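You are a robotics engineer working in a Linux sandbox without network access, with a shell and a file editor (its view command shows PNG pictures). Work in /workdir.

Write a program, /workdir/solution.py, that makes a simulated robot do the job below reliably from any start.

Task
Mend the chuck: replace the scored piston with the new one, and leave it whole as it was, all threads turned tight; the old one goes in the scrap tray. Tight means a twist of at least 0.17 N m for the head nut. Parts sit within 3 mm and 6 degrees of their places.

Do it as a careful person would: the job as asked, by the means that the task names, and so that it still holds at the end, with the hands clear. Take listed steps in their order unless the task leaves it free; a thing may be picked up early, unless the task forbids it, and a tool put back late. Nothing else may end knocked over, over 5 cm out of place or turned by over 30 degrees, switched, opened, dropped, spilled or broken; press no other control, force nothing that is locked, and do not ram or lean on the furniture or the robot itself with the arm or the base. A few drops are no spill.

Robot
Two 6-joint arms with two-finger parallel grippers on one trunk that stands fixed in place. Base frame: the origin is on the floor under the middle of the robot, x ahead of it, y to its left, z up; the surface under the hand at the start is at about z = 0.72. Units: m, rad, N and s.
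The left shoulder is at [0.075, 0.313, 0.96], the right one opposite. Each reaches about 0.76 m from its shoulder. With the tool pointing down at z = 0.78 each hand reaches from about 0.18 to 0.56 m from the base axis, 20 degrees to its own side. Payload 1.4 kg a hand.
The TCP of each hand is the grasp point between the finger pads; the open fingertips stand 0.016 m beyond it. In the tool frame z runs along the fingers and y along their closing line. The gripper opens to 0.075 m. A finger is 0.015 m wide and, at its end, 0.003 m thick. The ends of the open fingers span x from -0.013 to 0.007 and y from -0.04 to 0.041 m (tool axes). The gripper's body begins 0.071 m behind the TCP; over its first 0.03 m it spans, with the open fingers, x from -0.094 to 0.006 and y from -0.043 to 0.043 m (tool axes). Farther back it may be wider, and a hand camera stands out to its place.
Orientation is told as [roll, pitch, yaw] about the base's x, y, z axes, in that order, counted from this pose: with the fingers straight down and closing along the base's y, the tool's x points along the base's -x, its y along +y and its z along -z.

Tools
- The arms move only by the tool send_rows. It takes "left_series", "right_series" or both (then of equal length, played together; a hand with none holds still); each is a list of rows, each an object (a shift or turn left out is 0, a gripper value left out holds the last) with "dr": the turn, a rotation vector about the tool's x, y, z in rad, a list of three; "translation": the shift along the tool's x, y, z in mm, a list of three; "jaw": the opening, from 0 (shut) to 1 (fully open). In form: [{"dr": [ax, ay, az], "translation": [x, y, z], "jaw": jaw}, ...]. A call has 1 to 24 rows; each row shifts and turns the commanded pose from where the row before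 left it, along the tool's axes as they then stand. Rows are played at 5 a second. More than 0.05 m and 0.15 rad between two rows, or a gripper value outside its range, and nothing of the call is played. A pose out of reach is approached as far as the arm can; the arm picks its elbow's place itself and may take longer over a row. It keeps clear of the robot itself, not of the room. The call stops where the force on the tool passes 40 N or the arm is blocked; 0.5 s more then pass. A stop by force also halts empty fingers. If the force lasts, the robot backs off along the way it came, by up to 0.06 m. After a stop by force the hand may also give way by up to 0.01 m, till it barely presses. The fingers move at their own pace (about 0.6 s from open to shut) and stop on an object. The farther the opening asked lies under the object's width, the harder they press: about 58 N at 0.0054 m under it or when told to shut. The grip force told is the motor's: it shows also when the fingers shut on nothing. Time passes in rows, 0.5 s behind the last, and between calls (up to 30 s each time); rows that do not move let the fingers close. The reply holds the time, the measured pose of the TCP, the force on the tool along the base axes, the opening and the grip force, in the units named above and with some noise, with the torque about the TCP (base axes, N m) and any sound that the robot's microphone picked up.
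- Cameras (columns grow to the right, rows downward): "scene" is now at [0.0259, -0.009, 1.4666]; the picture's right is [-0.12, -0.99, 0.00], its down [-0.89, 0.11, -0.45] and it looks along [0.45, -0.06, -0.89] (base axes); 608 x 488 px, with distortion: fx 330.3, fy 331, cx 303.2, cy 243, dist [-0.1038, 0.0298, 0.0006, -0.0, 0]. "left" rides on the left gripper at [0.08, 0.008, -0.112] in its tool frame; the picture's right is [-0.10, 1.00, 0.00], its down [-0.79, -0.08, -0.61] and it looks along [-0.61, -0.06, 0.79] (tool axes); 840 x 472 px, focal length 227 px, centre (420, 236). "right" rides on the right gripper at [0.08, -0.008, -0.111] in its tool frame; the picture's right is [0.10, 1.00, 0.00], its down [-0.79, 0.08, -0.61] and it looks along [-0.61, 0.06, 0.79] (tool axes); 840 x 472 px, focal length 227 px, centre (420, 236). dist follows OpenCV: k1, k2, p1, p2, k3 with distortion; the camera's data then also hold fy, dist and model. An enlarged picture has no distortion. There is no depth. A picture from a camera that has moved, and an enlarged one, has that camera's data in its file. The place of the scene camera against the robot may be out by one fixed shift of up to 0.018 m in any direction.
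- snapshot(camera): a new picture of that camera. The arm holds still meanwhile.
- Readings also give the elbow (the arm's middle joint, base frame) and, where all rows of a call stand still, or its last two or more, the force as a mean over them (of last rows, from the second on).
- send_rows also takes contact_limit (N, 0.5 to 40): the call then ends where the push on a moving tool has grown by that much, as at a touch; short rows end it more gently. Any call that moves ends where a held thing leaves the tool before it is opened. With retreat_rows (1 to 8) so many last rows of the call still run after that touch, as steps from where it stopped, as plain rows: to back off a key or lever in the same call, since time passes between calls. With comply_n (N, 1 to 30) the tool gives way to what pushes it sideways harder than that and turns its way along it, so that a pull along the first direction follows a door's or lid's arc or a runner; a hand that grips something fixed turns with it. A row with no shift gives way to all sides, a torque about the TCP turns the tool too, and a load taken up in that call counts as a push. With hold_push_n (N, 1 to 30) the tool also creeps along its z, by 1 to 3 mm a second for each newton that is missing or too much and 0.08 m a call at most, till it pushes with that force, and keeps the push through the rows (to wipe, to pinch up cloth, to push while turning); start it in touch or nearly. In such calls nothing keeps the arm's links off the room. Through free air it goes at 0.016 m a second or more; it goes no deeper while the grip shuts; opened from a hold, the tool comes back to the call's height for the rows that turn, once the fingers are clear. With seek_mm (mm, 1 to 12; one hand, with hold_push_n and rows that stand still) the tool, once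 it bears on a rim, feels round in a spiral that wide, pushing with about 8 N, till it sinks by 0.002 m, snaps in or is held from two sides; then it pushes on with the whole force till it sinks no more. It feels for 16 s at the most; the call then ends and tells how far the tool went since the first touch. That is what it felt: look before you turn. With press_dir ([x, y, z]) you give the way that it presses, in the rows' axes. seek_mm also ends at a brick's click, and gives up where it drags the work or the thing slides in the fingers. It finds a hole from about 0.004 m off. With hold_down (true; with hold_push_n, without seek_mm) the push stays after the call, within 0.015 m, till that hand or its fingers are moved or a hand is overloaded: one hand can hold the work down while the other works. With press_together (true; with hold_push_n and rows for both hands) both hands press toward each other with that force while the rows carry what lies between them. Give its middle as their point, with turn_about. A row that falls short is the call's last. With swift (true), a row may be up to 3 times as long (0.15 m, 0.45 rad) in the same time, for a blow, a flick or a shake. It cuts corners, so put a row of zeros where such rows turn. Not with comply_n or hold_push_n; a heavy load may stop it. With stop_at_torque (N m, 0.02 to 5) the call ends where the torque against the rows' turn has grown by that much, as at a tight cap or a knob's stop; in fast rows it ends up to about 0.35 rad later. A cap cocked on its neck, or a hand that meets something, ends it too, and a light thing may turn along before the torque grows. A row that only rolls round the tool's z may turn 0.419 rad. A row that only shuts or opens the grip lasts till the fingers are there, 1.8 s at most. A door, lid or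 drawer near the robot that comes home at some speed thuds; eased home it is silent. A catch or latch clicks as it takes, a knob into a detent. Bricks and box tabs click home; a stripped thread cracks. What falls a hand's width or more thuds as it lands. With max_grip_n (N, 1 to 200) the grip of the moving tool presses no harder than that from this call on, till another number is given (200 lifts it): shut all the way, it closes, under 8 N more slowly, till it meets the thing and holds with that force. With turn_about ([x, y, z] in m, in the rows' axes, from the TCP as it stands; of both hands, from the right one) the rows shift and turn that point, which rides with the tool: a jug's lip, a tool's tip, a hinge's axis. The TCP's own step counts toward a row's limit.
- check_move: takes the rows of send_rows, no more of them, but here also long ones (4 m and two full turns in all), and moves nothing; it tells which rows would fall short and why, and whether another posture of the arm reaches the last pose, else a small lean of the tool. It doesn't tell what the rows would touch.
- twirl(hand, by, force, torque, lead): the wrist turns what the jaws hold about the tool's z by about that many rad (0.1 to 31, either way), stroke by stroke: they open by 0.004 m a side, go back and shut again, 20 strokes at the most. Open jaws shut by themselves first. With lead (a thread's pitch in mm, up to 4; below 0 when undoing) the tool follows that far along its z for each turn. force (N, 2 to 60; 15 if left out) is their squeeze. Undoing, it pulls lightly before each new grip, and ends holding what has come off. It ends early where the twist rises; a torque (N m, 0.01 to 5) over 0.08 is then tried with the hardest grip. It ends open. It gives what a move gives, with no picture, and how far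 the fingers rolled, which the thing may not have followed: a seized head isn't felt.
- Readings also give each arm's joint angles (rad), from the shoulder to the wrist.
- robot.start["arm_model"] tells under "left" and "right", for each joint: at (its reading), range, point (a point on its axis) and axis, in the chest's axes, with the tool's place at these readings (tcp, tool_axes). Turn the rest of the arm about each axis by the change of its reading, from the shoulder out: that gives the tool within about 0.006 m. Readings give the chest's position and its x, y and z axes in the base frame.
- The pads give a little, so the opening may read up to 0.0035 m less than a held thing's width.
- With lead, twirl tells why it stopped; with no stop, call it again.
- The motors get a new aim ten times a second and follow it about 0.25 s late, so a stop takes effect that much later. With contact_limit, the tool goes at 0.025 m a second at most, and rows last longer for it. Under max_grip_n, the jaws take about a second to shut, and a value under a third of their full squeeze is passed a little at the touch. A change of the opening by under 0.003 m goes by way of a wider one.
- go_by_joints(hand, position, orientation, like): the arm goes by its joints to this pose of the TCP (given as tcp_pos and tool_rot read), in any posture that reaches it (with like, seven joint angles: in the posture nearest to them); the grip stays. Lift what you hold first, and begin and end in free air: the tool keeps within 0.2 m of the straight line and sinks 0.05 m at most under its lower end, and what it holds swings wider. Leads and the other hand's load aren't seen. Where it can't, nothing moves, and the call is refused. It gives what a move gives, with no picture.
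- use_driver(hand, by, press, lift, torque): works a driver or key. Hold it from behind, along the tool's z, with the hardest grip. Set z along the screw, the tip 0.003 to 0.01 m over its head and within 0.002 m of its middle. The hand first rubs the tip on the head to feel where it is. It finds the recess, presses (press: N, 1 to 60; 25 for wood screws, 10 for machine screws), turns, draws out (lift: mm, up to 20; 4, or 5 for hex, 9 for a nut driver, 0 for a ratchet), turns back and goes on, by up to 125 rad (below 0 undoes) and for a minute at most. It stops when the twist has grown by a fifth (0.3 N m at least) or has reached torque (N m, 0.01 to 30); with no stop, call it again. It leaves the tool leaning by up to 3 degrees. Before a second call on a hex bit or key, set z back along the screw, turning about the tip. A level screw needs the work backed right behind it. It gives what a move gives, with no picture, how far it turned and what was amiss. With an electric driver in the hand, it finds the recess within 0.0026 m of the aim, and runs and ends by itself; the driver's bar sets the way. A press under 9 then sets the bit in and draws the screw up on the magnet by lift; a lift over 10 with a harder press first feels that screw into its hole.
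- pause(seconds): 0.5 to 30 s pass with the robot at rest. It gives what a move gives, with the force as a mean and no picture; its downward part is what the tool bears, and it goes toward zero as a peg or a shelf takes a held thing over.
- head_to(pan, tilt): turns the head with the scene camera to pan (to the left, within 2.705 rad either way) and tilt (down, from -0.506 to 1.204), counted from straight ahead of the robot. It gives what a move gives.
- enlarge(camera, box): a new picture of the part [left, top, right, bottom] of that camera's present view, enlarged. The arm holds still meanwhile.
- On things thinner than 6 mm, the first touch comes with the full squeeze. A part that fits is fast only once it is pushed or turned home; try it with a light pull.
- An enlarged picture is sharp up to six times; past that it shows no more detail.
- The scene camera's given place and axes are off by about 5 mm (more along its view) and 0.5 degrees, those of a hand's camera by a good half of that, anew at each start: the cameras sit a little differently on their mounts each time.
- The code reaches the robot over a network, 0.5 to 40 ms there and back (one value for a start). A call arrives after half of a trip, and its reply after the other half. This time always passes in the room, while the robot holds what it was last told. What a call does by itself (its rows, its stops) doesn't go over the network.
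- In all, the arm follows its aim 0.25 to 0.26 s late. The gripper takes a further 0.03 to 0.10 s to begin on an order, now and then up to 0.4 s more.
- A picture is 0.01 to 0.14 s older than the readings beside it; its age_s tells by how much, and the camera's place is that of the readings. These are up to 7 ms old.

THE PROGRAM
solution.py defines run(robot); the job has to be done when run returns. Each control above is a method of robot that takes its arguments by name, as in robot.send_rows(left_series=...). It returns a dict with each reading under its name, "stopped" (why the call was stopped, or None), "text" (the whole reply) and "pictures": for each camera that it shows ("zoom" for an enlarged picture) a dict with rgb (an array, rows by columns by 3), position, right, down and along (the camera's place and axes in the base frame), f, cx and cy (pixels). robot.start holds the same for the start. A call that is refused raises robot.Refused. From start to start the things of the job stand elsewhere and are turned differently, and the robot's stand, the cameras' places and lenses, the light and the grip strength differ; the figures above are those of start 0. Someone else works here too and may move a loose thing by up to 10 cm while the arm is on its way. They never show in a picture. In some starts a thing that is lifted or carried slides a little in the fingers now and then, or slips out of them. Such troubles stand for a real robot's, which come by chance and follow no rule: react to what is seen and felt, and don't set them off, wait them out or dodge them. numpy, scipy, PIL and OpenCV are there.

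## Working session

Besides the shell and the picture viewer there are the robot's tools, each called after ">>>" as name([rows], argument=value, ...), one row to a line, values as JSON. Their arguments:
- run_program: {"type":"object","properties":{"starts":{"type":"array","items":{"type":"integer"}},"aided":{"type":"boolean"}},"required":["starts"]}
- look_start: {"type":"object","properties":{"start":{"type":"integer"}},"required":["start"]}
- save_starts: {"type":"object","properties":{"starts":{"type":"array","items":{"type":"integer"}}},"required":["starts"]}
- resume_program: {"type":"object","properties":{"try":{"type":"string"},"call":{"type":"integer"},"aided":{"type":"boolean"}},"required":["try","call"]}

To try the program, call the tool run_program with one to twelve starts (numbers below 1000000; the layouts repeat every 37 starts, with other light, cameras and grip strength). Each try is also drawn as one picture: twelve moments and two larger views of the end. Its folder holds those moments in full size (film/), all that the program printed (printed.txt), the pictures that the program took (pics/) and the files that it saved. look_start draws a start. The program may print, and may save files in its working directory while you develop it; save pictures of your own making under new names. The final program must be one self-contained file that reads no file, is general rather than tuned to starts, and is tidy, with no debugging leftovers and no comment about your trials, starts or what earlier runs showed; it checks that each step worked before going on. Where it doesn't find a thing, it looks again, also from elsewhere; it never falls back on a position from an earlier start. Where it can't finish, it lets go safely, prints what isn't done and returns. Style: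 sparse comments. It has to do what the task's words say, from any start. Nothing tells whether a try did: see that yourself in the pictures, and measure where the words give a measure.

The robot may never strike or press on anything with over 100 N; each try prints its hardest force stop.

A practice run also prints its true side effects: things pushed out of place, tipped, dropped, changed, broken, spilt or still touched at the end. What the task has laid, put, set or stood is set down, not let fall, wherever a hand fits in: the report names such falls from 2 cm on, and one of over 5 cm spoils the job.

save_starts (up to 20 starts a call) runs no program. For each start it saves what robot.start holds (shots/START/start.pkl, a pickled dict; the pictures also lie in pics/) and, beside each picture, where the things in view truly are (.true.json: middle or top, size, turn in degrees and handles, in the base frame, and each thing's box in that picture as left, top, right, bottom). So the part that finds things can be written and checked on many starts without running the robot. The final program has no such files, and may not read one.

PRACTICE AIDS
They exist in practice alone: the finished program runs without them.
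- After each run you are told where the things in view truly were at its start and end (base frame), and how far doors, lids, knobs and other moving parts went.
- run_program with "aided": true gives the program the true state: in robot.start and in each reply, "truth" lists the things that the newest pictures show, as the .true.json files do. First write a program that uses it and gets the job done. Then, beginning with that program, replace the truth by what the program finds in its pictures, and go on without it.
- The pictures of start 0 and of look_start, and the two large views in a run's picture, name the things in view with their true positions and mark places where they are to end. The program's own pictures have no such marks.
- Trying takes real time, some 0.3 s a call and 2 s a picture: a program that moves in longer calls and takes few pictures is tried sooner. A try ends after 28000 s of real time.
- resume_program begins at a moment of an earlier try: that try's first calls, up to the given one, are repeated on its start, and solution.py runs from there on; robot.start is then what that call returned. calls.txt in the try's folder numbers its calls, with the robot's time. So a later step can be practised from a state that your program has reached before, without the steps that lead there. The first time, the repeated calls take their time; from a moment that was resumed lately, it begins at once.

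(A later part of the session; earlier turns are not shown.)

```bash
cd /workdir && cat src/f_bench.py
```

```text
# ---------------------------------------------------------------- what stands on the bench

def hand_shape():
    """Points on the shut fingers, the gripper's body and the camera in the tool's axes, and how each moves with the opening."""
    heights, ends, thickness = np.transpose([(-50, -93, 25), (-46, -93, 23), (-41, -68, 20), (-31, -48, 16), (-16, -32, 9), (2, -18, 5), (16, -4, 2.5)])
    finger = [(x, y, z) for z in np.linspace(16, -47, 10) for y in (0, np.interp(z, heights, thickness))
              for x in np.linspace(np.interp(z, heights, ends), 6, 2 - int(np.interp(z, heights, ends) / 10))]
    body = [(x, y, -71) for x in np.linspace(-94, 6, 9) for y in (6, 19, 32, 45)]
    body += [(x, y, z) for x, z in ((60, -92), (80, -98), (100, -105), (108, -130)) for y in (6, 18, 30)]
    body += [(x, 40, z) for x in (-85, -44, -3) for z in (-100, -135, -170, -215)]
    half, moves = np.vstack([finger, body]), np.repeat([(0, 0.5, 0), (0, 0, 0)], [len(finger), len(body)], 0)
    return np.vstack([half, half * (1, -1, 1)]), np.vstack([moves, -moves])


HAND, SPREAD = hand_shape()
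BERTH = np.clip(0.15 * (TIP - HAND[:, 2]) - 1, -1, 7)


def scrapes(tool, width, things=()):
    """How far a hand would come too near to the table or to the very shape of one of these things."""
    points = apply(tool, HAND + SPREAD * width)
    depths = [thing.bite(points) for thing in things if thing.depth_of(points).max() > -7]
    return max(0.0, (np.max([TABLE - points[:, 2], *depths], 0) + BERTH).max())


def cheapest(options):
    return min(options, key=lambda option: option[0])


class Thing:
    def __init__(self, name, solids, unseen=()):
        self.name, self.solids, self.bulk, self.round = name, solids, [*solids, *unseen], is_round(solids)
        self.hull = np.vstack([solid.hull() for solid in solids])
        self.low, self.high = self.hull.min(0) * (1, 1, 0), self.hull.max(0)
        self.middle = (self.low + self.high) / 2
        self.T, self.yaw, self.last = None, 0.0, np.zeros(3)
        self.seated = self.astray = False

    def forget(self):
        self.last, self.T, self.seated, self.astray = apply(self.T, self.middle), None, False, True

    def lost(self, how):
        self.forget()
        return Trouble(f'the {self.name} {how}')

    def corners(self, margin=0.0):
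        return np.array(np.meshgrid(*zip(self.low - margin, self.high + margin))).reshape(3, -1).T

    def depth_of(self, points):
        """How deep each point lies in the thing's box; below zero outside."""
        p = apply(inv(self.T), points)
        return np.minimum(p - self.low, self.high - p).min(-1)

    def bite(self, points):
        """The same for its very shape."""
        p = apply(inv(self.T), points)
        return np.max([solid.depth_of(p) for solid in self.bulk], 0)

    def covers(self, point, margin=0.0):
        return np.all(abs(apply(inv(self.T), np.r_[point[:2], TABLE])[:2]) < self.high[:2] + margin)

    def stands_at(self, T):
        """Of the two ways round in which an oblong thing may stand, take the one nearer to how it last stood."""
        self.yaw += wrap(yaw_of(T) - self.yaw, np.pi)
        self.T = upright(T[:3, 3], self.yaw)


class Part(Thing):
    """A part of the chuck. It starts to engage at entry above its seat. The fingertips go down to grip, the pads bear at waist."""
    # Roll and pitch, in degrees, at which a part may be let go on its way back to standing, and how much is left to do then.
    ROUND_LAYS = [(0, 0, 0), (0, 10, 1), (0, 20, 3), (0, 90, 12), (0, 98, 13), (0, 106, 15), (0, 180, 24), (0, 150, 26)]
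    FLAT_LAYS = [(0, 0, 0), (0, 15, 2), (20, 0, 3), (42, 0, 5), (90, 0, 12), (110, 0, 15), (180, 0, 24), (145, 0, 26)]

    def __init__(self, name, solids, seat, entry, width, grip, waist, leans, weight=0.4):
        super().__init__(name, solids)
        self.seat, self.entry, self.grip, self.waist, self.weight = np.array(seat, float), entry, grip, waist, weight
        self.width = self.span = width
        self.leans, self.seated, self.in_hand = np.radians(leans), True, None
        self.fitted = [solid.moved(self.seat) for solid in solids]
        self.lays = [(cost, self.lying(sign * roll, sign * pitch))
                     for roll, pitch, cost in (self.ROUND_LAYS if self.round else self.FLAT_LAYS) for sign in (1, -1)]

    def fills(self, arm):
        return abs(arm.width + 1.3 - self.span) < 3

    def lying(self, roll, pitch, yaw=0):
        """Its pose on a floor at the origin, turned by these degrees."""
        axes = Rotation.from_euler('xyz', (roll, pitch, yaw), degrees=True).as_matrix()
        return pose((*-(axes @ self.middle)[:2], -(self.hull @ axes[2]).min()), axes)

    def rests(self, propped=False):
        """The ways in which it may lie after a fall: by itself, or propped on something."""
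        if self.round:
            tipped = [self.lying(0, pitch, yaw) for pitch in ((25, 70, 115, 150) if propped else (52, 90)) for yaw in range(0, 360, 20)]
            return [self.lying(0, 0), self.lying(0, 180), *tipped]
        tilts = [(0, 0), (90, 0), (-90, 0), (180, 0)] if self.waist > 5 else [(0, 0)]
        if propped:
            tilts = [sign * np.array(tilt) for tilt in ((20, 0), (42, 0), (66, 0), (0, 12), (0, 28), (0, 45), (0, 62)) for sign in (1, -1)]
        return [self.lying(*tilt, yaw) for tilt in tilts for yaw in range(0, 180, 10)]

    def best_lay(self, in_hand, span):
        """The pose nearest to standing in which this grip can set it down, and its cost."""
        return next(((cost, lay) for cost, lay in self.lays if scrapes(raised(lay, TABLE) @ inv(in_hand), span + 8) < 1), (np.inf, None))

    def holds(self, T):
        """Ways to take hold of it as it lies, the best first: a cost, its pose in the tool's axes and its width there."""
        if self.round:
            level = np.arctan2(T[2, 1], T[2, 0])
            pinches = [((0, 0), (-np.sin(a), np.cos(a), 0), self.width) for a in level + np.radians(range(0, 180, 20))]
        else:
            x, y = self.high[:2] - 4
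            pinches = [((along, 0), (0, 1, 0), self.width) for along in (0, 20, -20, 42, -42)]
            pinches += [(at, (0, 0, 1), 2 * self.waist) for at in ((0, y), (0, -y), (x, 0), (-x, 0), *np.multiply(SIGNS, (42, y)))]
        holds = []
        for (at, across, span), sign, lean, depth in product(pinches, (1, -1), (0, 12, -12, 25, -24, 37, -30, 47, -35), (7, 4, 2.3)):
            closing = sign * T[:3, :3] @ across
            if abs(closing[2]) < 0.7:
                tool = pose(apply(T, (*at, self.waist)), level_about(closing)) @ hand(-UP * depth, 0, lean * DEG)
                points = apply(inv(T) @ tool, HAND + SPREAD * (span + 2))
                if all(solid.depth_of(points).max() < 0 for solid in self.solids):
                    cost = abs(lean) / 25 + 5 / depth + norm(at) / 25 + 5 * abs(closing[2])
                    holds.append((cost + self.best_lay(inv(tool) @ T, span)[0], inv(tool) @ T, span))
        holds.sort(key=lambda hold: hold[0])
        return [(cost - holds[0][0], in_hand, span) for cost, in_hand, span in holds]


class Bench:
    """Keeps track of where things are, from the cameras."""

    def __init__(self, robot):
        self.robot = robot
        self.arms = [Arm(robot, side) for side in ('left', 'right')]
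        self.chuck = Thing('chuck', BODY, FITTINGS)
        self.scrap, self.stock = Thing('scrap tray', tray('red', 130, 110, 25)), Thing('blue tray', tray('blue', 120, 100, 11))
        self.nuts = [Part('head nut', NUT, (x, y, 97), 8, 24.5, 6, 13, (0, 12, 22, 32, 40)) for x, y in STUDS]
        self.head = Part('jaw head', HEAD, (0, 0, 71), 34, 45, 6, 13, (0, 12, -12, 24, -24, 36), 2.0)
        self.bush = Part('guide bush', BUSH, (0, 0, 66.5), 23.5, 26, 6.5, 10, (8, 18, 28, 38))
        self.gasket = Part('gasket', GASKET, (0, 0, 66), 39, 48, 0, 2.5, (0, 12, -12, 24, -24, 36))
        self.old = Part('scored piston', piston('rust', 'black'), (0, 0, 46), 20, 10, 24, 31, (15, 0, 28, 40, 48))
        self.new = Part('new piston', piston('mirror', 'ring'), (0, 0, 46), 20, 10, 24, 31, (15, 0, 28, 40, 48))
        self.new.seated = False
        self.parts = [*self.nuts, self.head, self.bush, self.gasket, self.old, self.new]
        self.gaze, self.lift = tuple(robot.start['head pan, tilt']), 0.0
        self.arm = self.survey = self.bare = self.blocked = None
        self.kept = {}

    def things(self, *but):
        for arm in self.arms:
            if arm.part:
                arm.part.T = arm.T @ arm.part.in_hand
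                arm.part.yaw = yaw_of(arm.part.T)
        return [t for t in (self.chuck, self.scrap, self.stock, *self.parts) if t.T is not None and t not in but]

    def bodies(self, *but):
        return [(thing.solids, thing.T) for thing in self.things(*but)]

    def stack(self):
        return [self.chuck] + [part for part in self.parts if part.seated]

    def stack_solids(self):
        return BODY + [solid for part in self.stack()[1:] for solid in part.fitted]

    def seat_of(self, part):
        return self.chuck.T @ pose(part.seat)

    def floor_at(self, point):
        trays = [t for t in (self.scrap, self.stock) if t.T is not None]
        return np.r_[point[:2], TABLE + 4 * any(t.covers(point) for t in trays)]

    # The scene camera

    def scene_shot(self, points=None):
        lens = self.robot.start['pictures']['scene']
        size = np.array(lens['rgb'].shape[1::-1])
        low, high = np.zeros(2), size
        if points is not None:
            p = apply(inv(self.survey.shot.T), points)
            flat = p[:, :2] / np.maximum(p[:, 2:], 50)
            k1, k2 = lens.get('dist', (0, 0))[:2]
            r2 = np.minimum((flat ** 2).sum(1, keepdims=True), 2)
            pixels = flat * (1 + k1 * r2 + k2 * r2 ** 2) * lens['f'] + (lens['cx'], lens['cy'])
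            low = np.clip(pixels.min(0), 0, size - 40)
            high = np.clip(pixels.max(0), low + 40, size)
        shot = Shot(self.robot.enlarge(camera='scene', box=[int(v) for v in (*low, *high)])['pictures']['zoom'])
        shot.T = raised(shot.T, self.lift)
        return shot

    def scene_view(self, place, radius):
        return self.scene_shot([place + (radius * a, radius * b, 20) for a, b in SIGNS])

    def surveys(self):
        """Wide views of the table, the head turning to another side for each."""
        pan, tilt = self.robot.start['head pan, tilt']
        for gaze in ((pan, tilt), (pan - 0.45, 1.0), (pan + 0.45, 1.0)):
            if gaze != self.gaze:
                self.robot.head_to(pan=gaze[0], tilt=gaze[1])
                self.gaze = gaze
            self.survey = Survey(self.scene_shot())
            yield self.survey

    def find_chuck(self):
        for survey in self.surveys():
            for place in survey.places('black'):
                fit = hunt(self.scene_view(place, 150), self.stack_solids(), [place], turns(30, 2 * np.pi), 75,
                           prior=stiffness(30, (0.3, 0.3, 20)), grain=3)
                print('chuck?', place, fit and (fit.score, fit.T[:3, 3], yaw_of(fit.T) / DEG))  #D
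                if fit and fit.score > 0.55:
                    self.lift += TABLE - fit.T[2, 3]
                    self.chuck.T = upright((*fit.T[:2, 3], TABLE), yaw_of(fit.T))
                    for part in self.stack()[1:]:
                        part.T = self.seat_of(part)
                    return
        raise Trouble('the chuck is not in sight')

    def find_tray(self, thing, surveys):
        for survey in surveys:
            for place in survey.places(thing.solids[0].stuff)[:2]:
                fit = hunt(self.scene_view(place, 130), thing.solids, [place], turns(18), 55, self.bodies(thing), grain=2.5)
                print(thing.name, place, fit and (fit.score, fit.T[:3, 3], yaw_of(fit.T) / DEG))  #D
                if fit and fit.score > 0.33:
                    thing.T = upright((*fit.T[:2, 3], TABLE), yaw_of(fit.T))
                    return True
        return False

    def shadow(self, things, margin):
        """The cells of the table that these things hide from the scene camera."""
        chart = np.zeros(GRID.shape[:2], np.uint8)
        for thing in things:
            ground = self.survey.shot.on_level(self.survey.shot.project(apply(thing.T, thing.corners(margin))), TABLE)
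            cv2.fillConvexPoly(chart, cv2.convexHull(((ground[:, 1::-1] - CORNER[::-1]) / CELL).astype(np.int32)), 1)
        return chart > 0

    def map_table(self):
        """Chart where there is table under the known things, and where unknown things may stand in the hands' way."""
        self.bare = self.survey.bare | (self.shadow(self.things(), 25) & self.survey.top)
        self.bare = cv2.morphologyEx(self.bare.astype(np.uint8), cv2.MORPH_CLOSE, np.ones((4, 4), np.uint8)) > 0
        shoulders = [(arm.chain.points[0][:2] - CORNER) / CELL for arm in self.arms]
        between_us = np.zeros(self.bare.shape, np.uint8)
        cv2.fillConvexPoly(between_us, cv2.convexHull(np.vstack([np.argwhere(self.bare), shoulders])[:, ::-1].astype(np.int32)), 1)
        free = self.bare | ((between_us > 0) & ((inset(self.survey.top) < 12) | (GRID[..., 0] < 240)))
        self.blocked = inset(~free)

    def find_part(self, part, rests):
        """Look for a loose part all over the table, beginning where it was last seen; tells the best match."""
        best = NO_MATCH
        for survey in self.surveys():
            known = [thing for thing in self.things(part) if thing not in (self.scrap, self.stock)]
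            odd = ~survey.bare & (inset(survey.top) > 8) & ~self.shadow(known, -8) & (inset(~survey.bare) < 90)
            odd &= (share(survey.bare, 100) > 0.4) | self.shadow(self.things(part), 40)
            odd &= np.min([norm(GRID - arm.chain.points[0][:2]) for arm in self.arms], 0) < 680
            places = [self.floor_at(at) for at in GRID[::8, ::8][share(odd, 36)[::8, ::8] > 0.04]]
            places.sort(key=lambda place: norm(place - part.last))
            while places and best.merit < 0.62:
                middle = np.mean([p for p in places if norm(p - places[0]) < 160], 0)
                near = [abs(p - middle).max() < 100 or p is places[0] for p in places]
                best = better(best, self.match(self.scene_view(middle, 130), part, [p for p, n in zip(places, near) if n], rests, 26))
                places = [p for p, n in zip(places, near) if not n]
            if best.merit > 0.5:
                break
        return best

    def match(self, shot, part, places, rests, reach, prior=ON_TABLE):
        fit = hunt(shot, part.solids, places, rests, reach, self.bodies(part), prior, grain=max(1.5, reach / 17))
        print('  match', len(self.robot.log), part.name, len(places), len(rests), fit and '%.2f %d %s tilt %.0f %s' % (fit.merit, fit.count, apply(fit.T, part.middle), tilt_of(fit.T) / DEG, self.taken(part, fit.T)), 'cpu %.0f' % time.process_time())  #D
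        return fit if fit and not self.taken(part, fit.T) else NO_MATCH

    # The hands' cameras

    def fix(self, arm):
        """Learn the hand's true pose from how its camera sees the chuck."""
        T, C = arm.T, self.chuck.T
        carry = lever(C[:3, 3] - T[:3, 3])
        doubt = carry @ arm.doubt() @ carry.T
        search = np.clip(2 * np.sqrt(np.trace(doubt[:3, :3])), 8, 70)
        shot = arm.look(apply(C, self.chuck.corners(search / 2) + UP * 5))
        if shot is None:
            return False
        solids, others, prior = self.stack_solids(), self.bodies(*self.stack()), np.linalg.inv(4 * doubt)
        fit = Fit([shot], solids, C, prior, others)
        if fit.score < 0.6:
            wide = Fit([shot], solids, C, prior, others, search=search, slack=4)
            fit = max(fit, Fit([shot], solids, wide.T, prior, others), key=lambda f: f.score)
        true, back = C @ inv(fit.T) @ arm.T, np.linalg.inv(carry)
        print('  fix', len(self.robot.log), '%.2f %d' % (fit.score, fit.count), gap(true, arm.T) / U)  #D
        if fit.score < 0.55 or fit.count < 120:
            return False
        arm.learn(true, back @ np.linalg.inv(fit.info / 4 + stiffness(50, 20)) @ back.T)
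        return True

    def see(self, arm, thing, reach):
        """Find a thing that stands within reach of where it was last seen."""
        shot = arm.look(apply(thing.T, thing.corners(6) + reach * np.sign(thing.corners()) * (1, 1, 0)))
        if shot is None:
            return False
        steps = np.arange(-(reach // 32), reach // 32 + 1) * 32
        places = [self.floor_at(thing.T[:2, 3] + (x, y)) - UP * 4 * (thing is self.scrap) for x in steps for y in steps]
        rests = [upright((0, 0, 0), yaw_of(thing.T)) @ T for T in turns(1 if thing.round or reach < 32 else 18)]
        prior, others = stiffness((30, 30, 0.03 if thing in self.nuts else 4), (0.1, 0.1, 20)), self.bodies(thing)
        for height in (0,) if thing in self.nuts else (0, 9, -9):
            fit = hunt(shot, thing.solids, [place + UP * height for place in places], rests, min(reach, 24), others, prior)
            print('  see', len(self.robot.log), thing.name, reach, height, fit and ('%.2f %d' % (fit.score, fit.count), fit.T[:3, 3], gap(fit.T, thing.T) / U))  #D
            if fit and fit.merit > (0.34 if thing is self.scrap else 0.44) and not self.taken(thing, fit.T):
                thing.stands_at(fit.T)
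                return True
        return False

    def taken(self, thing, T):
        """Whether something else is known to be where a small part seems to be."""
        middle = apply(T, [thing.middle])
        return thing.round and any(other.bite(middle)[0] > -4 for other in self.things(thing))

    def places_in(self, shot, middle, step):
        """Places round a point, on the table and on top of the chuck, at which a shot shows more than a plain surface."""
        steps = np.arange(-(115 // step), 115 // step + 1) * step
        places = [self.floor_at(middle[:2] + shift) for shift in product(steps, steps)]
        places += list(apply(self.chuck.T, list(product((-36, 0, 36), (0,), (69, 100)))))
        patch = np.dstack([*np.mgrid[-20:21:4, -20:21:4], np.full((11, 11), 8)])
        pixels = [shot.project(place + patch) for place in places]
        tones = [sample(shot.tone, at)[shot.shows(at)] for at in pixels]
        return [p for p, seen in zip(places, tones) if len(seen) > 30 and seen.std(0).max() > 0.09 and lookup(self.blocked, p) < 25]

    def loosened(self, shot, part, fit):
        """The same match, or one that is free to tilt and rise if that suits the shot clearly better."""
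        loose = fit
        for slack in (3, 3, 1.5) if fit.merit else ():
            loose = Fit([shot], part.solids, loose.T, stiffness(8, 8), self.bodies(part), slack=slack)
        fit.merit and print('  loose %.2f %d %s tilt %.0f' % (loose.merit, loose.count, apply(loose.T, part.middle), tilt_of(loose.T) / DEG))  #D
        return loose if loose.merit > fit.merit + 0.06 and not self.taken(part, loose.T) else fit

    def see_on_chuck(self, arm, part):
        """Whether the camera shows a part on its seat or on its way there."""
        seat = self.seat_of(part)
        shot = arm.look(apply(seat, np.vstack([part.corners(8), part.corners() + UP * part.entry])))
        prior = stiffness((0.05, 0.05, 3), 0.1) if part.round else stiffness(2, 1)
        for height in np.arange(0, part.entry, 3) if shot else ():
            fit = Fit([shot], part.solids, raised(seat, height), prior, self.bodies(part))
            print('  sits', len(self.robot.log), part.name, '%.2f %d' % (fit.score, fit.count), gap(fit.T, seat) / U)  #D
            if fit.score > (0.35 if part is self.bush else 0.45):
                part.T, part.seated = raised(seat, fit.T[2, 3] - seat[2, 3]), True
                return True
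        return False

    def is_home(self, part):
        return part.seated and part.T[2, 3] < self.seat_of(part)[2, 3] + 2.2

    def see_held(self, arm):
        """Measure how the part sits between the fingers; tells how far it has slid."""
        part = arm.part
        shot = arm.look(apply(arm.T @ part.in_hand, part.corners(14)))
        others = self.bodies(part)
        axes = np.kron(np.eye(2), arm.T[:3, :3])
        firm = stiffness((2, 2, 0.03 if part in self.nuts else 0.5), 0.1 if part.round else 1)
        fit = Fit([shot], part.solids, part.T, axes @ firm @ axes.T, others)
        loose = Fit([shot], part.solids, part.T, axes @ stiffness((2, 0.3, 6), (0.3, 4, 0.3)) @ axes.T, others, search=10, slack=3)
        loose = Fit([shot], part.solids, loose.T, axes @ stiffness((2, 0.3, 2), (0.3, 2, 0.3)) @ axes.T, others)
        print('  held', len(self.robot.log), part.name, *['%.2f %d %s' % (f.score, f.count, (axes.T @ gap(f.T, part.T) / U).round(1)) for f in (fit, loose)])  #D
        if loose.score > fit.score + 0.08:
            fit = loose
        if fit.score > 0.42:
            part.in_hand = inv(arm.T) @ fit.T
```

```bash
cd /workdir && cat src/a_geom.py src/b_vision.py
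```

```text
from itertools import product
from types import SimpleNamespace

import cv2
import numpy as np
from scipy.spatial.transform import Rotation

# Lengths are in mm and poses are 4x4 matrices; the robot's metres are converted at its calls.
DOWN = np.diag([-1.0, 1.0, -1.0])
UP = np.array([0.0, 0.0, 1.0])
DEG = np.pi / 180


def rot(vector):
    return cv2.Rodrigues(np.array(vector, float))[0]


def rotvec(matrix):
    return Rotation.from_matrix(matrix).as_rotvec()


def pose(position=(0, 0, 0), axes=None):
    T = np.eye(4)
    T[:3, 3] = position
    if axes is not None:
        T[:3, :3] = axes
    return T


def upright(position, yaw=0.0):
    return pose(position, rot(UP * yaw))


def inv(T):
    return pose(-T[:3, :3].T @ T[:3, 3], T[:3, :3].T)


def apply(T, points):
    return np.asarray(points, float) @ T[:3, :3].T + T[:3, 3]


def nudged(T, step):
    """T shifted by step[:3] and turned about its own origin by step[3:], in the outer axes."""
    return pose(T[:3, 3] + step[:3], rot(step[3:]) @ T[:3, :3])


def gap(A, B):
    """The step that nudges B to A."""
    return np.r_[A[:3, 3] - B[:3, 3], rotvec(A[:3, :3] @ B[:3, :3].T)]


def lever(arm):
    """Tells a step about one point as a step about another, which lies this far from it."""
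    carry = np.eye(6)
    carry[:3, 3:] = np.cross(np.eye(3), arm).T
    return carry


def raised(T, height):
    return pose(T[:3, 3] + UP * height, T[:3, :3])


def backed(tool, distance):
    """The tool drawn off what it holds, as nearly upwards as its fingers allow."""
    return pose(tool[:3, 3] + level_about(tool[:3, 1])[:, 2] * distance, tool[:3, :3])


def level_about(y):
    """Axes with this y, and z as nearly up as it can be."""
    x = np.cross(y, UP) / norm(np.cross(y, UP))
    return np.c_[x, y, np.cross(x, y)]


def norm(v):
    return np.linalg.norm(v, axis=-1)


def wrap(angle, period=2 * np.pi):
    return (angle + period / 2) % period - period / 2


def yaw_of(T):
    return np.arctan2(T[1, 0], T[0, 0])


def heading(tool):
    """The yaw of a hand, whatever its lean."""
    return np.arctan2(-tool[0, 1], tool[1, 1])


def tilt_of(T):
    return np.arccos(np.clip(T[2, 2], -1, 1))


def between(A, B, pace, spin):
    """Poses on the straight way from A to B, at most these mm and rad apart."""
    step = gap(B, A)
    n = int(max(norm(step[:3]) / pace, norm(step[3:]) / spin)) + 1
    return [nudged(A, step * (k + 1) / n) for k in range(n)]


def eased(path):
    """The same path with a gentle start and end, so that the soft arm does not swing."""
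    n = len(path)
    at = np.convolve(np.clip(np.arange(-4, n + 4), 0, n - 1), np.ones(5) / 5, 'valid')
    return list(np.array([np.interp(at, np.arange(n), column) for column in np.transpose(path)]).T)
# ---------------------------------------------------------------- shapes and their edges

MIX = np.array([[0.3, 0.5, 0.2], [2.0, -2.0, 0.0], [1.0, 1.0, -2.0]], np.float32).T


def tone(rgb):
    """Log brightness and two log colour ratios: steps in these ignore exposure and colour cast."""
    return np.log(np.asarray(rgb, np.float32) + 14) @ MIX


class Solid:
    """A convex upright prism: the corners of a polygon (or one point), rounded off by a radius."""

    def __init__(self, stuff, corners, radius, z0, z1, rims=(0, 1), spacing=None):
        self.stuff, self.radius, self.z, self.rims, self.spacing = stuff, radius, (z0, z1), rims, spacing
        self.corners = np.array(corners, float).reshape(-1, 2)
        self.round = len(self.corners) == 1
        spacing = spacing or (1.6 if self.round else 3.0)
        if self.round:
            a = np.linspace(0, 2 * np.pi, max(10, int(6.3 * radius / spacing)), endpoint=False)
            out = np.c_[np.cos(a), np.sin(a)]
            outline = self.corners + radius * out
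        else:
            outline, out, facets = [], [], []
            for p, q in zip(self.corners, np.roll(self.corners, -1, 0)):
                n = max(1, int(norm(q - p) / spacing))
                side = np.array([q[1] - p[1], p[0] - q[0]]) / norm(q - p)
                outline += [p + (q - p) * (k + 0.5) / n + radius * side for k in range(n)]
                out += [side] * n
                facets.append(side)
            if radius:
                facets += [(np.cos(a), np.sin(a)) for a in np.radians([30, 60, 120, 150, 210, 240, 300, 330])]
            outline, out, self.facets = np.array(outline), np.array(out), np.array(facets)
            self.offsets = (self.facets @ self.corners.T).max(1) + radius
        along = np.c_[-out[:, 1], out[:, 0], np.zeros(len(out))]
        self.points = np.vstack([np.zeros((0, 3))] + [np.c_[outline, np.full(len(out), self.z[k])] for k in rims])
        self.along = np.tile(along, (len(rims), 1))
        n = int((z1 - z0) / spacing)
        self.levels = z0 + (z1 - z0) * (np.arange(n) + 0.5) / max(n, 1)

    def edges(self, eye):
        d = self.corners - eye[:2]
        if not len(self.levels) or norm(d).min() <= self.radius + 0.1:
            return self.points, self.along
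        middle = np.arctan2(*d.mean(0)[::-1])
        bearing = middle + wrap(np.arctan2(d[:, 1], d[:, 0]) - middle)
        points = [self.points]
        for sign in (1, -1):
            graze = bearing + sign * np.arcsin(self.radius / norm(d))
            k = np.argmax(sign * graze)
            xy = self.corners[k] + sign * self.radius * np.array([-np.sin(graze[k]), np.cos(graze[k])])
            points.append(np.c_[np.tile(xy, (len(self.levels), 1)), self.levels])
        return np.vstack(points), np.vstack([self.along, np.tile(UP, (2 * len(self.levels), 1))])

    def moved(self, shift):
        return Solid(self.stuff, self.corners + shift[:2], self.radius, *np.add(self.z, shift[2]), self.rims, self.spacing)

    def hull(self):
        a = np.radians(np.arange(0, 360, 30))
        ring = (self.corners[:, None] + self.radius * np.c_[np.cos(a), np.sin(a)]).reshape(-1, 2)
        return np.vstack([np.c_[ring, np.full(len(ring), z)] for z in self.z])

    def depth_of(self, points):
        flat, z = points[:, :2], points[:, 2]
        across = self.radius - norm(flat - self.corners[0]) if self.round else (self.offsets - flat @ self.facets.T).min(1)
        return np.min([across, z - self.z[0], self.z[1] - z], 0)

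    def hit(self, eye, rays):
        """Depth at which each ray enters (inf for a miss), and whether it does so through the side."""
        with np.errstate(divide='ignore', invalid='ignore'):
            ta, tb = (self.z[0] - eye[2]) / rays[:, 2], (self.z[1] - eye[2]) / rays[:, 2]
            if self.round:
                o, d = eye[:2] - self.corners[0], rays[:, :2]
                a, b = (d * d).sum(1), d @ o
                root = np.sqrt(b * b - a * (o @ o - self.radius ** 2))
                enter, leave = (-b - root) / a, (-b + root) / a
            else:
                rate = rays[:, :2] @ self.facets.T
                t = (self.offsets - self.facets @ eye[:2]) / rate
                enter, leave = np.where(rate < 0, t, -np.inf).max(1), np.where(rate >= 0, t, np.inf).min(1)
            flat = np.minimum(ta, tb)
            first = np.maximum(enter, flat)
            inside = (first < np.minimum(leave, np.maximum(ta, tb))) & (first > 0)
        return np.where(inside, first, np.inf), enter > flat


def disc(stuff, diameter, z0, z1, at=(0, 0), **more):
    return Solid(stuff, [at], diameter / 2, z0, z1, **more)


def slab(stuff, length, width, radius, z0, z1, at=(0, 0), **more):
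    corners = np.array([(1, 1), (-1, 1), (-1, -1), (1, -1)]) * (length / 2 - radius, width / 2 - radius)
    return Solid(stuff, corners + at, radius, z0, z1, **more)


def hole(diameter, z, at=(0, 0), stuff='hole'):
    return disc(stuff, diameter, z - 0.03, z + 0.03, at, rims=(1,), spacing=1.2)


def is_round(solids):
    return not any(solid.corners.any() for solid in solids)


class Shot:
    """A picture without distortion; T is the camera's pose in the frame that things are told in."""

    def __init__(self, picture, T=None):
        self.rgb = np.asarray(picture['rgb'], np.uint8)
        self.f, self.centre = float(picture['f']), np.array([picture['cx'], picture['cy']]) - 0.5
        self.T = camera_pose(picture) if T is None else T
        self.size = np.array(self.rgb.shape[1::-1])
        self.smooth = cv2.GaussianBlur(self.rgb.astype(np.float32), (0, 0), 0.7)
        self.tone = tone(self.smooth)
        self.hidden, self.softened = np.zeros(self.rgb.shape[:2], np.uint8), {}

    def soft(self, sigma):
        if sigma not in self.softened:
            self.softened[sigma] = cv2.GaussianBlur(self.tone, (0, 0), sigma)
        return self.softened[sigma]

    def project(self, points):
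        p = apply(inv(self.T), points)
        return self.centre + self.f * p[..., :2] / np.maximum(p[..., 2:], 1.0)

    def rays(self, pixels):
        flat = (np.asarray(pixels, float) - self.centre) / self.f
        return np.concatenate([flat, np.ones(flat.shape[:-1] + (1,))], -1) @ self.T[:3, :3].T

    def on_level(self, pixels, z):
        rays = self.rays(pixels)
        return self.T[:3, 3] + rays * (z - self.T[2, 3]) / rays[..., 2:]

    def shows(self, pixels, border=4):
        inside = np.all((pixels > border) & (pixels < self.size - 1 - border), -1)
        at = np.clip(np.nan_to_num(pixels), 0, self.size - 1).astype(int)
        return inside & (self.hidden[at[..., 1], at[..., 0]] == 0)


def camera_pose(picture):
    axes = Rotation.from_matrix(np.array([picture['right'], picture['down'], picture['along']], float).T)
    return pose(np.array(picture['position']) * 1000, axes.as_matrix())


def sample(image, pixels):
    pixels = np.ascontiguousarray(pixels, np.float32)
    return cv2.remap(image, pixels, None, cv2.INTER_LINEAR, borderMode=cv2.BORDER_REPLICATE)


def cast(shot, bodies, pixels):
    """For each pixel the depth, a number for the face that it shows, and that face's row of LOOKS."""
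    rays = shot.rays(pixels)
    depth = np.full(len(rays), 1e6)
    face, look = np.full(len(rays), -2), np.zeros(len(rays), int)
    count = 0
    for solids, T in bodies:
        eye, local = apply(inv(T), shot.T[:3, 3]), rays @ T[:3, :3]
        for solid in solids:
            t, side = solid.hit(eye, local)
            nearer = t < depth
            depth[nearer] = t[nearer]
            face[nearer] = 2 * count + side[nearer]
            look[nearer] = 2 * STUFF_ROW[solid.stuff] + side[nearer]
            count += 1
    return depth, face, look


class Outline:
    """The edge points of a body that a shot should show, each with the step in tone expected across it."""

    def __init__(self, shot, solids, T, others=()):
        eye = apply(inv(T), shot.T[:3, 3])
        found = [solid.edges(eye) for solid in solids]
        points, along = np.vstack([e[0] for e in found]), np.vstack([e[1] for e in found])
        owner = np.repeat(np.arange(len(solids)), [len(e[0]) for e in found])
        pixels = shot.project(apply(T, points))
        tangent = shot.project(apply(T, points + 0.1 * along)) - pixels
        depth = apply(inv(shot.T) @ T, points)[:, 2]
        scale = shot.f / np.maximum(depth, 1.0)
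        keep = shot.shows(pixels) & (depth > 20) & (norm(tangent) > 0.025 * scale)
        normal = tangent[:, ::-1] * (1, -1) / np.maximum(norm(tangent), 1e-9)[:, None]
        points, owner, pixels, normal, depth, scale = (v[keep] for v in (points, owner, pixels, normal, depth, scale))
        aside = normal * np.maximum(0.4 * scale, 1.5)[:, None]
        deep, face, look = (v.reshape(2, -1) for v in cast(shot, [(solids, T), *others], np.vstack([pixels + aside, pixels - aside])))
        own = face // 2 == owner
        flush = (look[0] == look[1]) & (abs(deep[0] - deep[1]) < 2)
        keep = ~flush & (face[0] != face[1]) & np.any(own & (abs(deep - depth) < 5), 0) & np.all(own | (deep > depth - 2.5), 0)
        self.points, self.owner, self.pixels, self.normal = points[keep], owner[keep], pixels[keep], normal[keep]
        self.look = look[:, keep]
        floor = cast(shot, others, shot.project(apply(T, [(10 * a, 10 * b, 0) for a, b in SIGNS])))[2]
        plus, minus = (LOOKS + np.outer(SHINE, TINTS[floor].mean(0)))[self.look]
        self.step = plus[:, :3] - minus[:, :3]
        self.spread = np.sqrt(plus[:, 3:] ** 2 + minus[:, 3:] ** 2 + (0.35 * self.step) ** 2)

    def likeness(self, steps, faint=0.09):
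        """How well measured steps (points x places x 3) suit each edge point, from 0 to 1."""
        power = (steps * steps).sum(-1)
        misfit = (((steps - 0.85 * self.step[:, None]) / self.spread[:, None]) ** 2).sum(-1)
        return power ** 2 / (power ** 2 + faint ** 4) / (1 + misfit / 5) ** 2

    def candidates(self, shot, reach):
        """Offsets along each normal at which the picture has an edge, and their likeness."""
        t = np.arange(-reach - 4, reach + 5)
        line = self.pixels[:, None] + t[None, :, None] * self.normal[:, None]
        tangent = (self.normal[:, ::-1] * (1, -1))[:, None]
        colours = sum(sample(shot.smooth, line + k * tangent) for k in (-1.5, 0, 1.5)) / 3
        slope, profile = norm((colours[:, 4:-2] - colours[:, 2:-4]) @ MIX), tone(colours)
        steps = (profile[:, 6:-2] + profile[:, 7:-1] - profile[:, 2:-6] - profile[:, 1:-7]) / 2
        left, mid, right = slope[:, :-2], slope[:, 1:-1], slope[:, 2:]
        peak = (mid > left) & (mid >= right) & shot.shows(line[:, 4:-4])
        offset = t[4:-4] + np.where(peak, 0.5 * (left - right) / np.minimum(left - 2 * mid + right, -1e-6), 0)
        return offset, self.likeness(steps) * peak * mid ** 2 / (mid ** 2 + 3.5 ** 2)

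    def scan(self, shot, reach, stride):
        """Mean likeness for each shift of the whole outline on a grid: the shifts and their scores."""
        grid = np.arange(-(reach // stride), reach // stride + 1) * stride
        shifts = np.stack(np.meshgrid(grid, grid), -1).reshape(-1, 2).astype(np.float32)
        shifts = shifts[norm(shifts) <= reach]
        soft = shot.soft(0.4 * stride)
        at = self.pixels.astype(np.float32)[:, None] + shifts
        aside = (self.normal * (1.5 + 0.5 * stride)).astype(np.float32)[:, None]
        return shifts, self.likeness(sample(soft, at + aside) - sample(soft, at - aside)).mean(0)


def stiffness(shift, turn):
    """Information matrix of a pose known to within these mm and degrees (one value or one per axis)."""
    return np.diag(1 / np.r_[np.ones(3) * shift, np.ones(3) * turn * DEG] ** 2)


class Fit:
    """Pose T of a body, drawn from a guess onto the edges in one or more shots."""

    def __init__(self, shots, solids, guess, prior, others=(), search=0.0, slack=1.5, trace=Outline):
        self.T, self.score, self.count, self.info = guess, 0.0, 0, np.zeros((6, 6))
        scale = [s.f / max(apply(inv(s.T), guess[:3, 3])[2], 50.0) for s in shots]
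        if trace is Outline and is_round(solids):
            prior = prior + 1e9 * np.outer(*[np.r_[0, 0, 0, guess[:3, 2]]] * 2)
        if search:
            self.slide(shots[0], trace(shots[0], solids, guess, others), search * scale[0], prior)
        for wide in (slack, slack / 2.5, 0.0):
            self.outlines = [trace(s, solids, self.T, others) for s in shots]
            self.count = sum(len(o.points) for o in self.outlines)
            if self.count < 12:
                self.score = 0.0
                return
            seen = [(s, o, max(wide * k, 1.3)) for s, o, k in zip(shots, self.outlines, scale) if len(o.points)]
            found = [o.candidates(s, int(2.5 * blur + 2)) for s, o, blur in seen]
            for shrink in (1, 1, 0.85, 0.7, 0.6, 0.6):
                self.info, pull, total = np.zeros((6, 6)), np.zeros(6), 0.0
                for (s, o, blur), (offset, like) in zip(seen, found):
                    J, moved = self.linear(s, o)
                    miss = offset - moved[:, None]
                    w = like * np.exp(-0.5 * (miss / max(blur * shrink, 1.1)) ** 2)
                    o.miss = (w * miss).sum(1) / (w.sum(1) + 1e-9)
                    o.weight = w.sum(1) / (w.sum(1) + 0.15)
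                    self.info += J.T @ (J * o.weight[:, None]) / blur ** 2
                    pull += J.T @ (o.weight * o.miss) / blur ** 2
                    total += o.weight.sum()
                self.T = nudged(self.T, np.linalg.solve(self.info + prior, pull + prior @ gap(guess, self.T)))
            self.score = total / self.count

    @property
    def merit(self):
        """The score, less where little of the body shows."""
        return self.score * self.count / (self.count + 10)

    def linear(self, shot, outline):
        """How far each edge point moves along its normal for a nudge of the body, and how far it has."""
        world = apply(self.T, outline.points)
        p = apply(inv(shot.T), world)
        n = outline.normal
        g = np.c_[n, -(n * p[:, :2]).sum(1) / p[:, 2]] * (shot.f / p[:, 2:]) @ shot.T[:3, :3].T
        return np.c_[g, np.cross(world - self.T[:3, 3], g)], ((shot.project(world) - outline.pixels) * n).sum(1)

    def slide(self, shot, outline, reach, prior):
        if len(outline.points) >= 12:
            shifts, scores = outline.scan(shot, reach, max(2, int(reach / 14)))
            best = shifts[np.argmax(scores * (1 - 0.15 * (norm(shifts) / reach) ** 2))]
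            J = self.linear(shot, outline)[0][:, :3]
            step = np.linalg.solve(J.T @ J / len(J) + prior[:3, :3], J.T @ (outline.normal @ best) / len(J))
            self.T = nudged(self.T, np.r_[step, 0, 0, 0])
```

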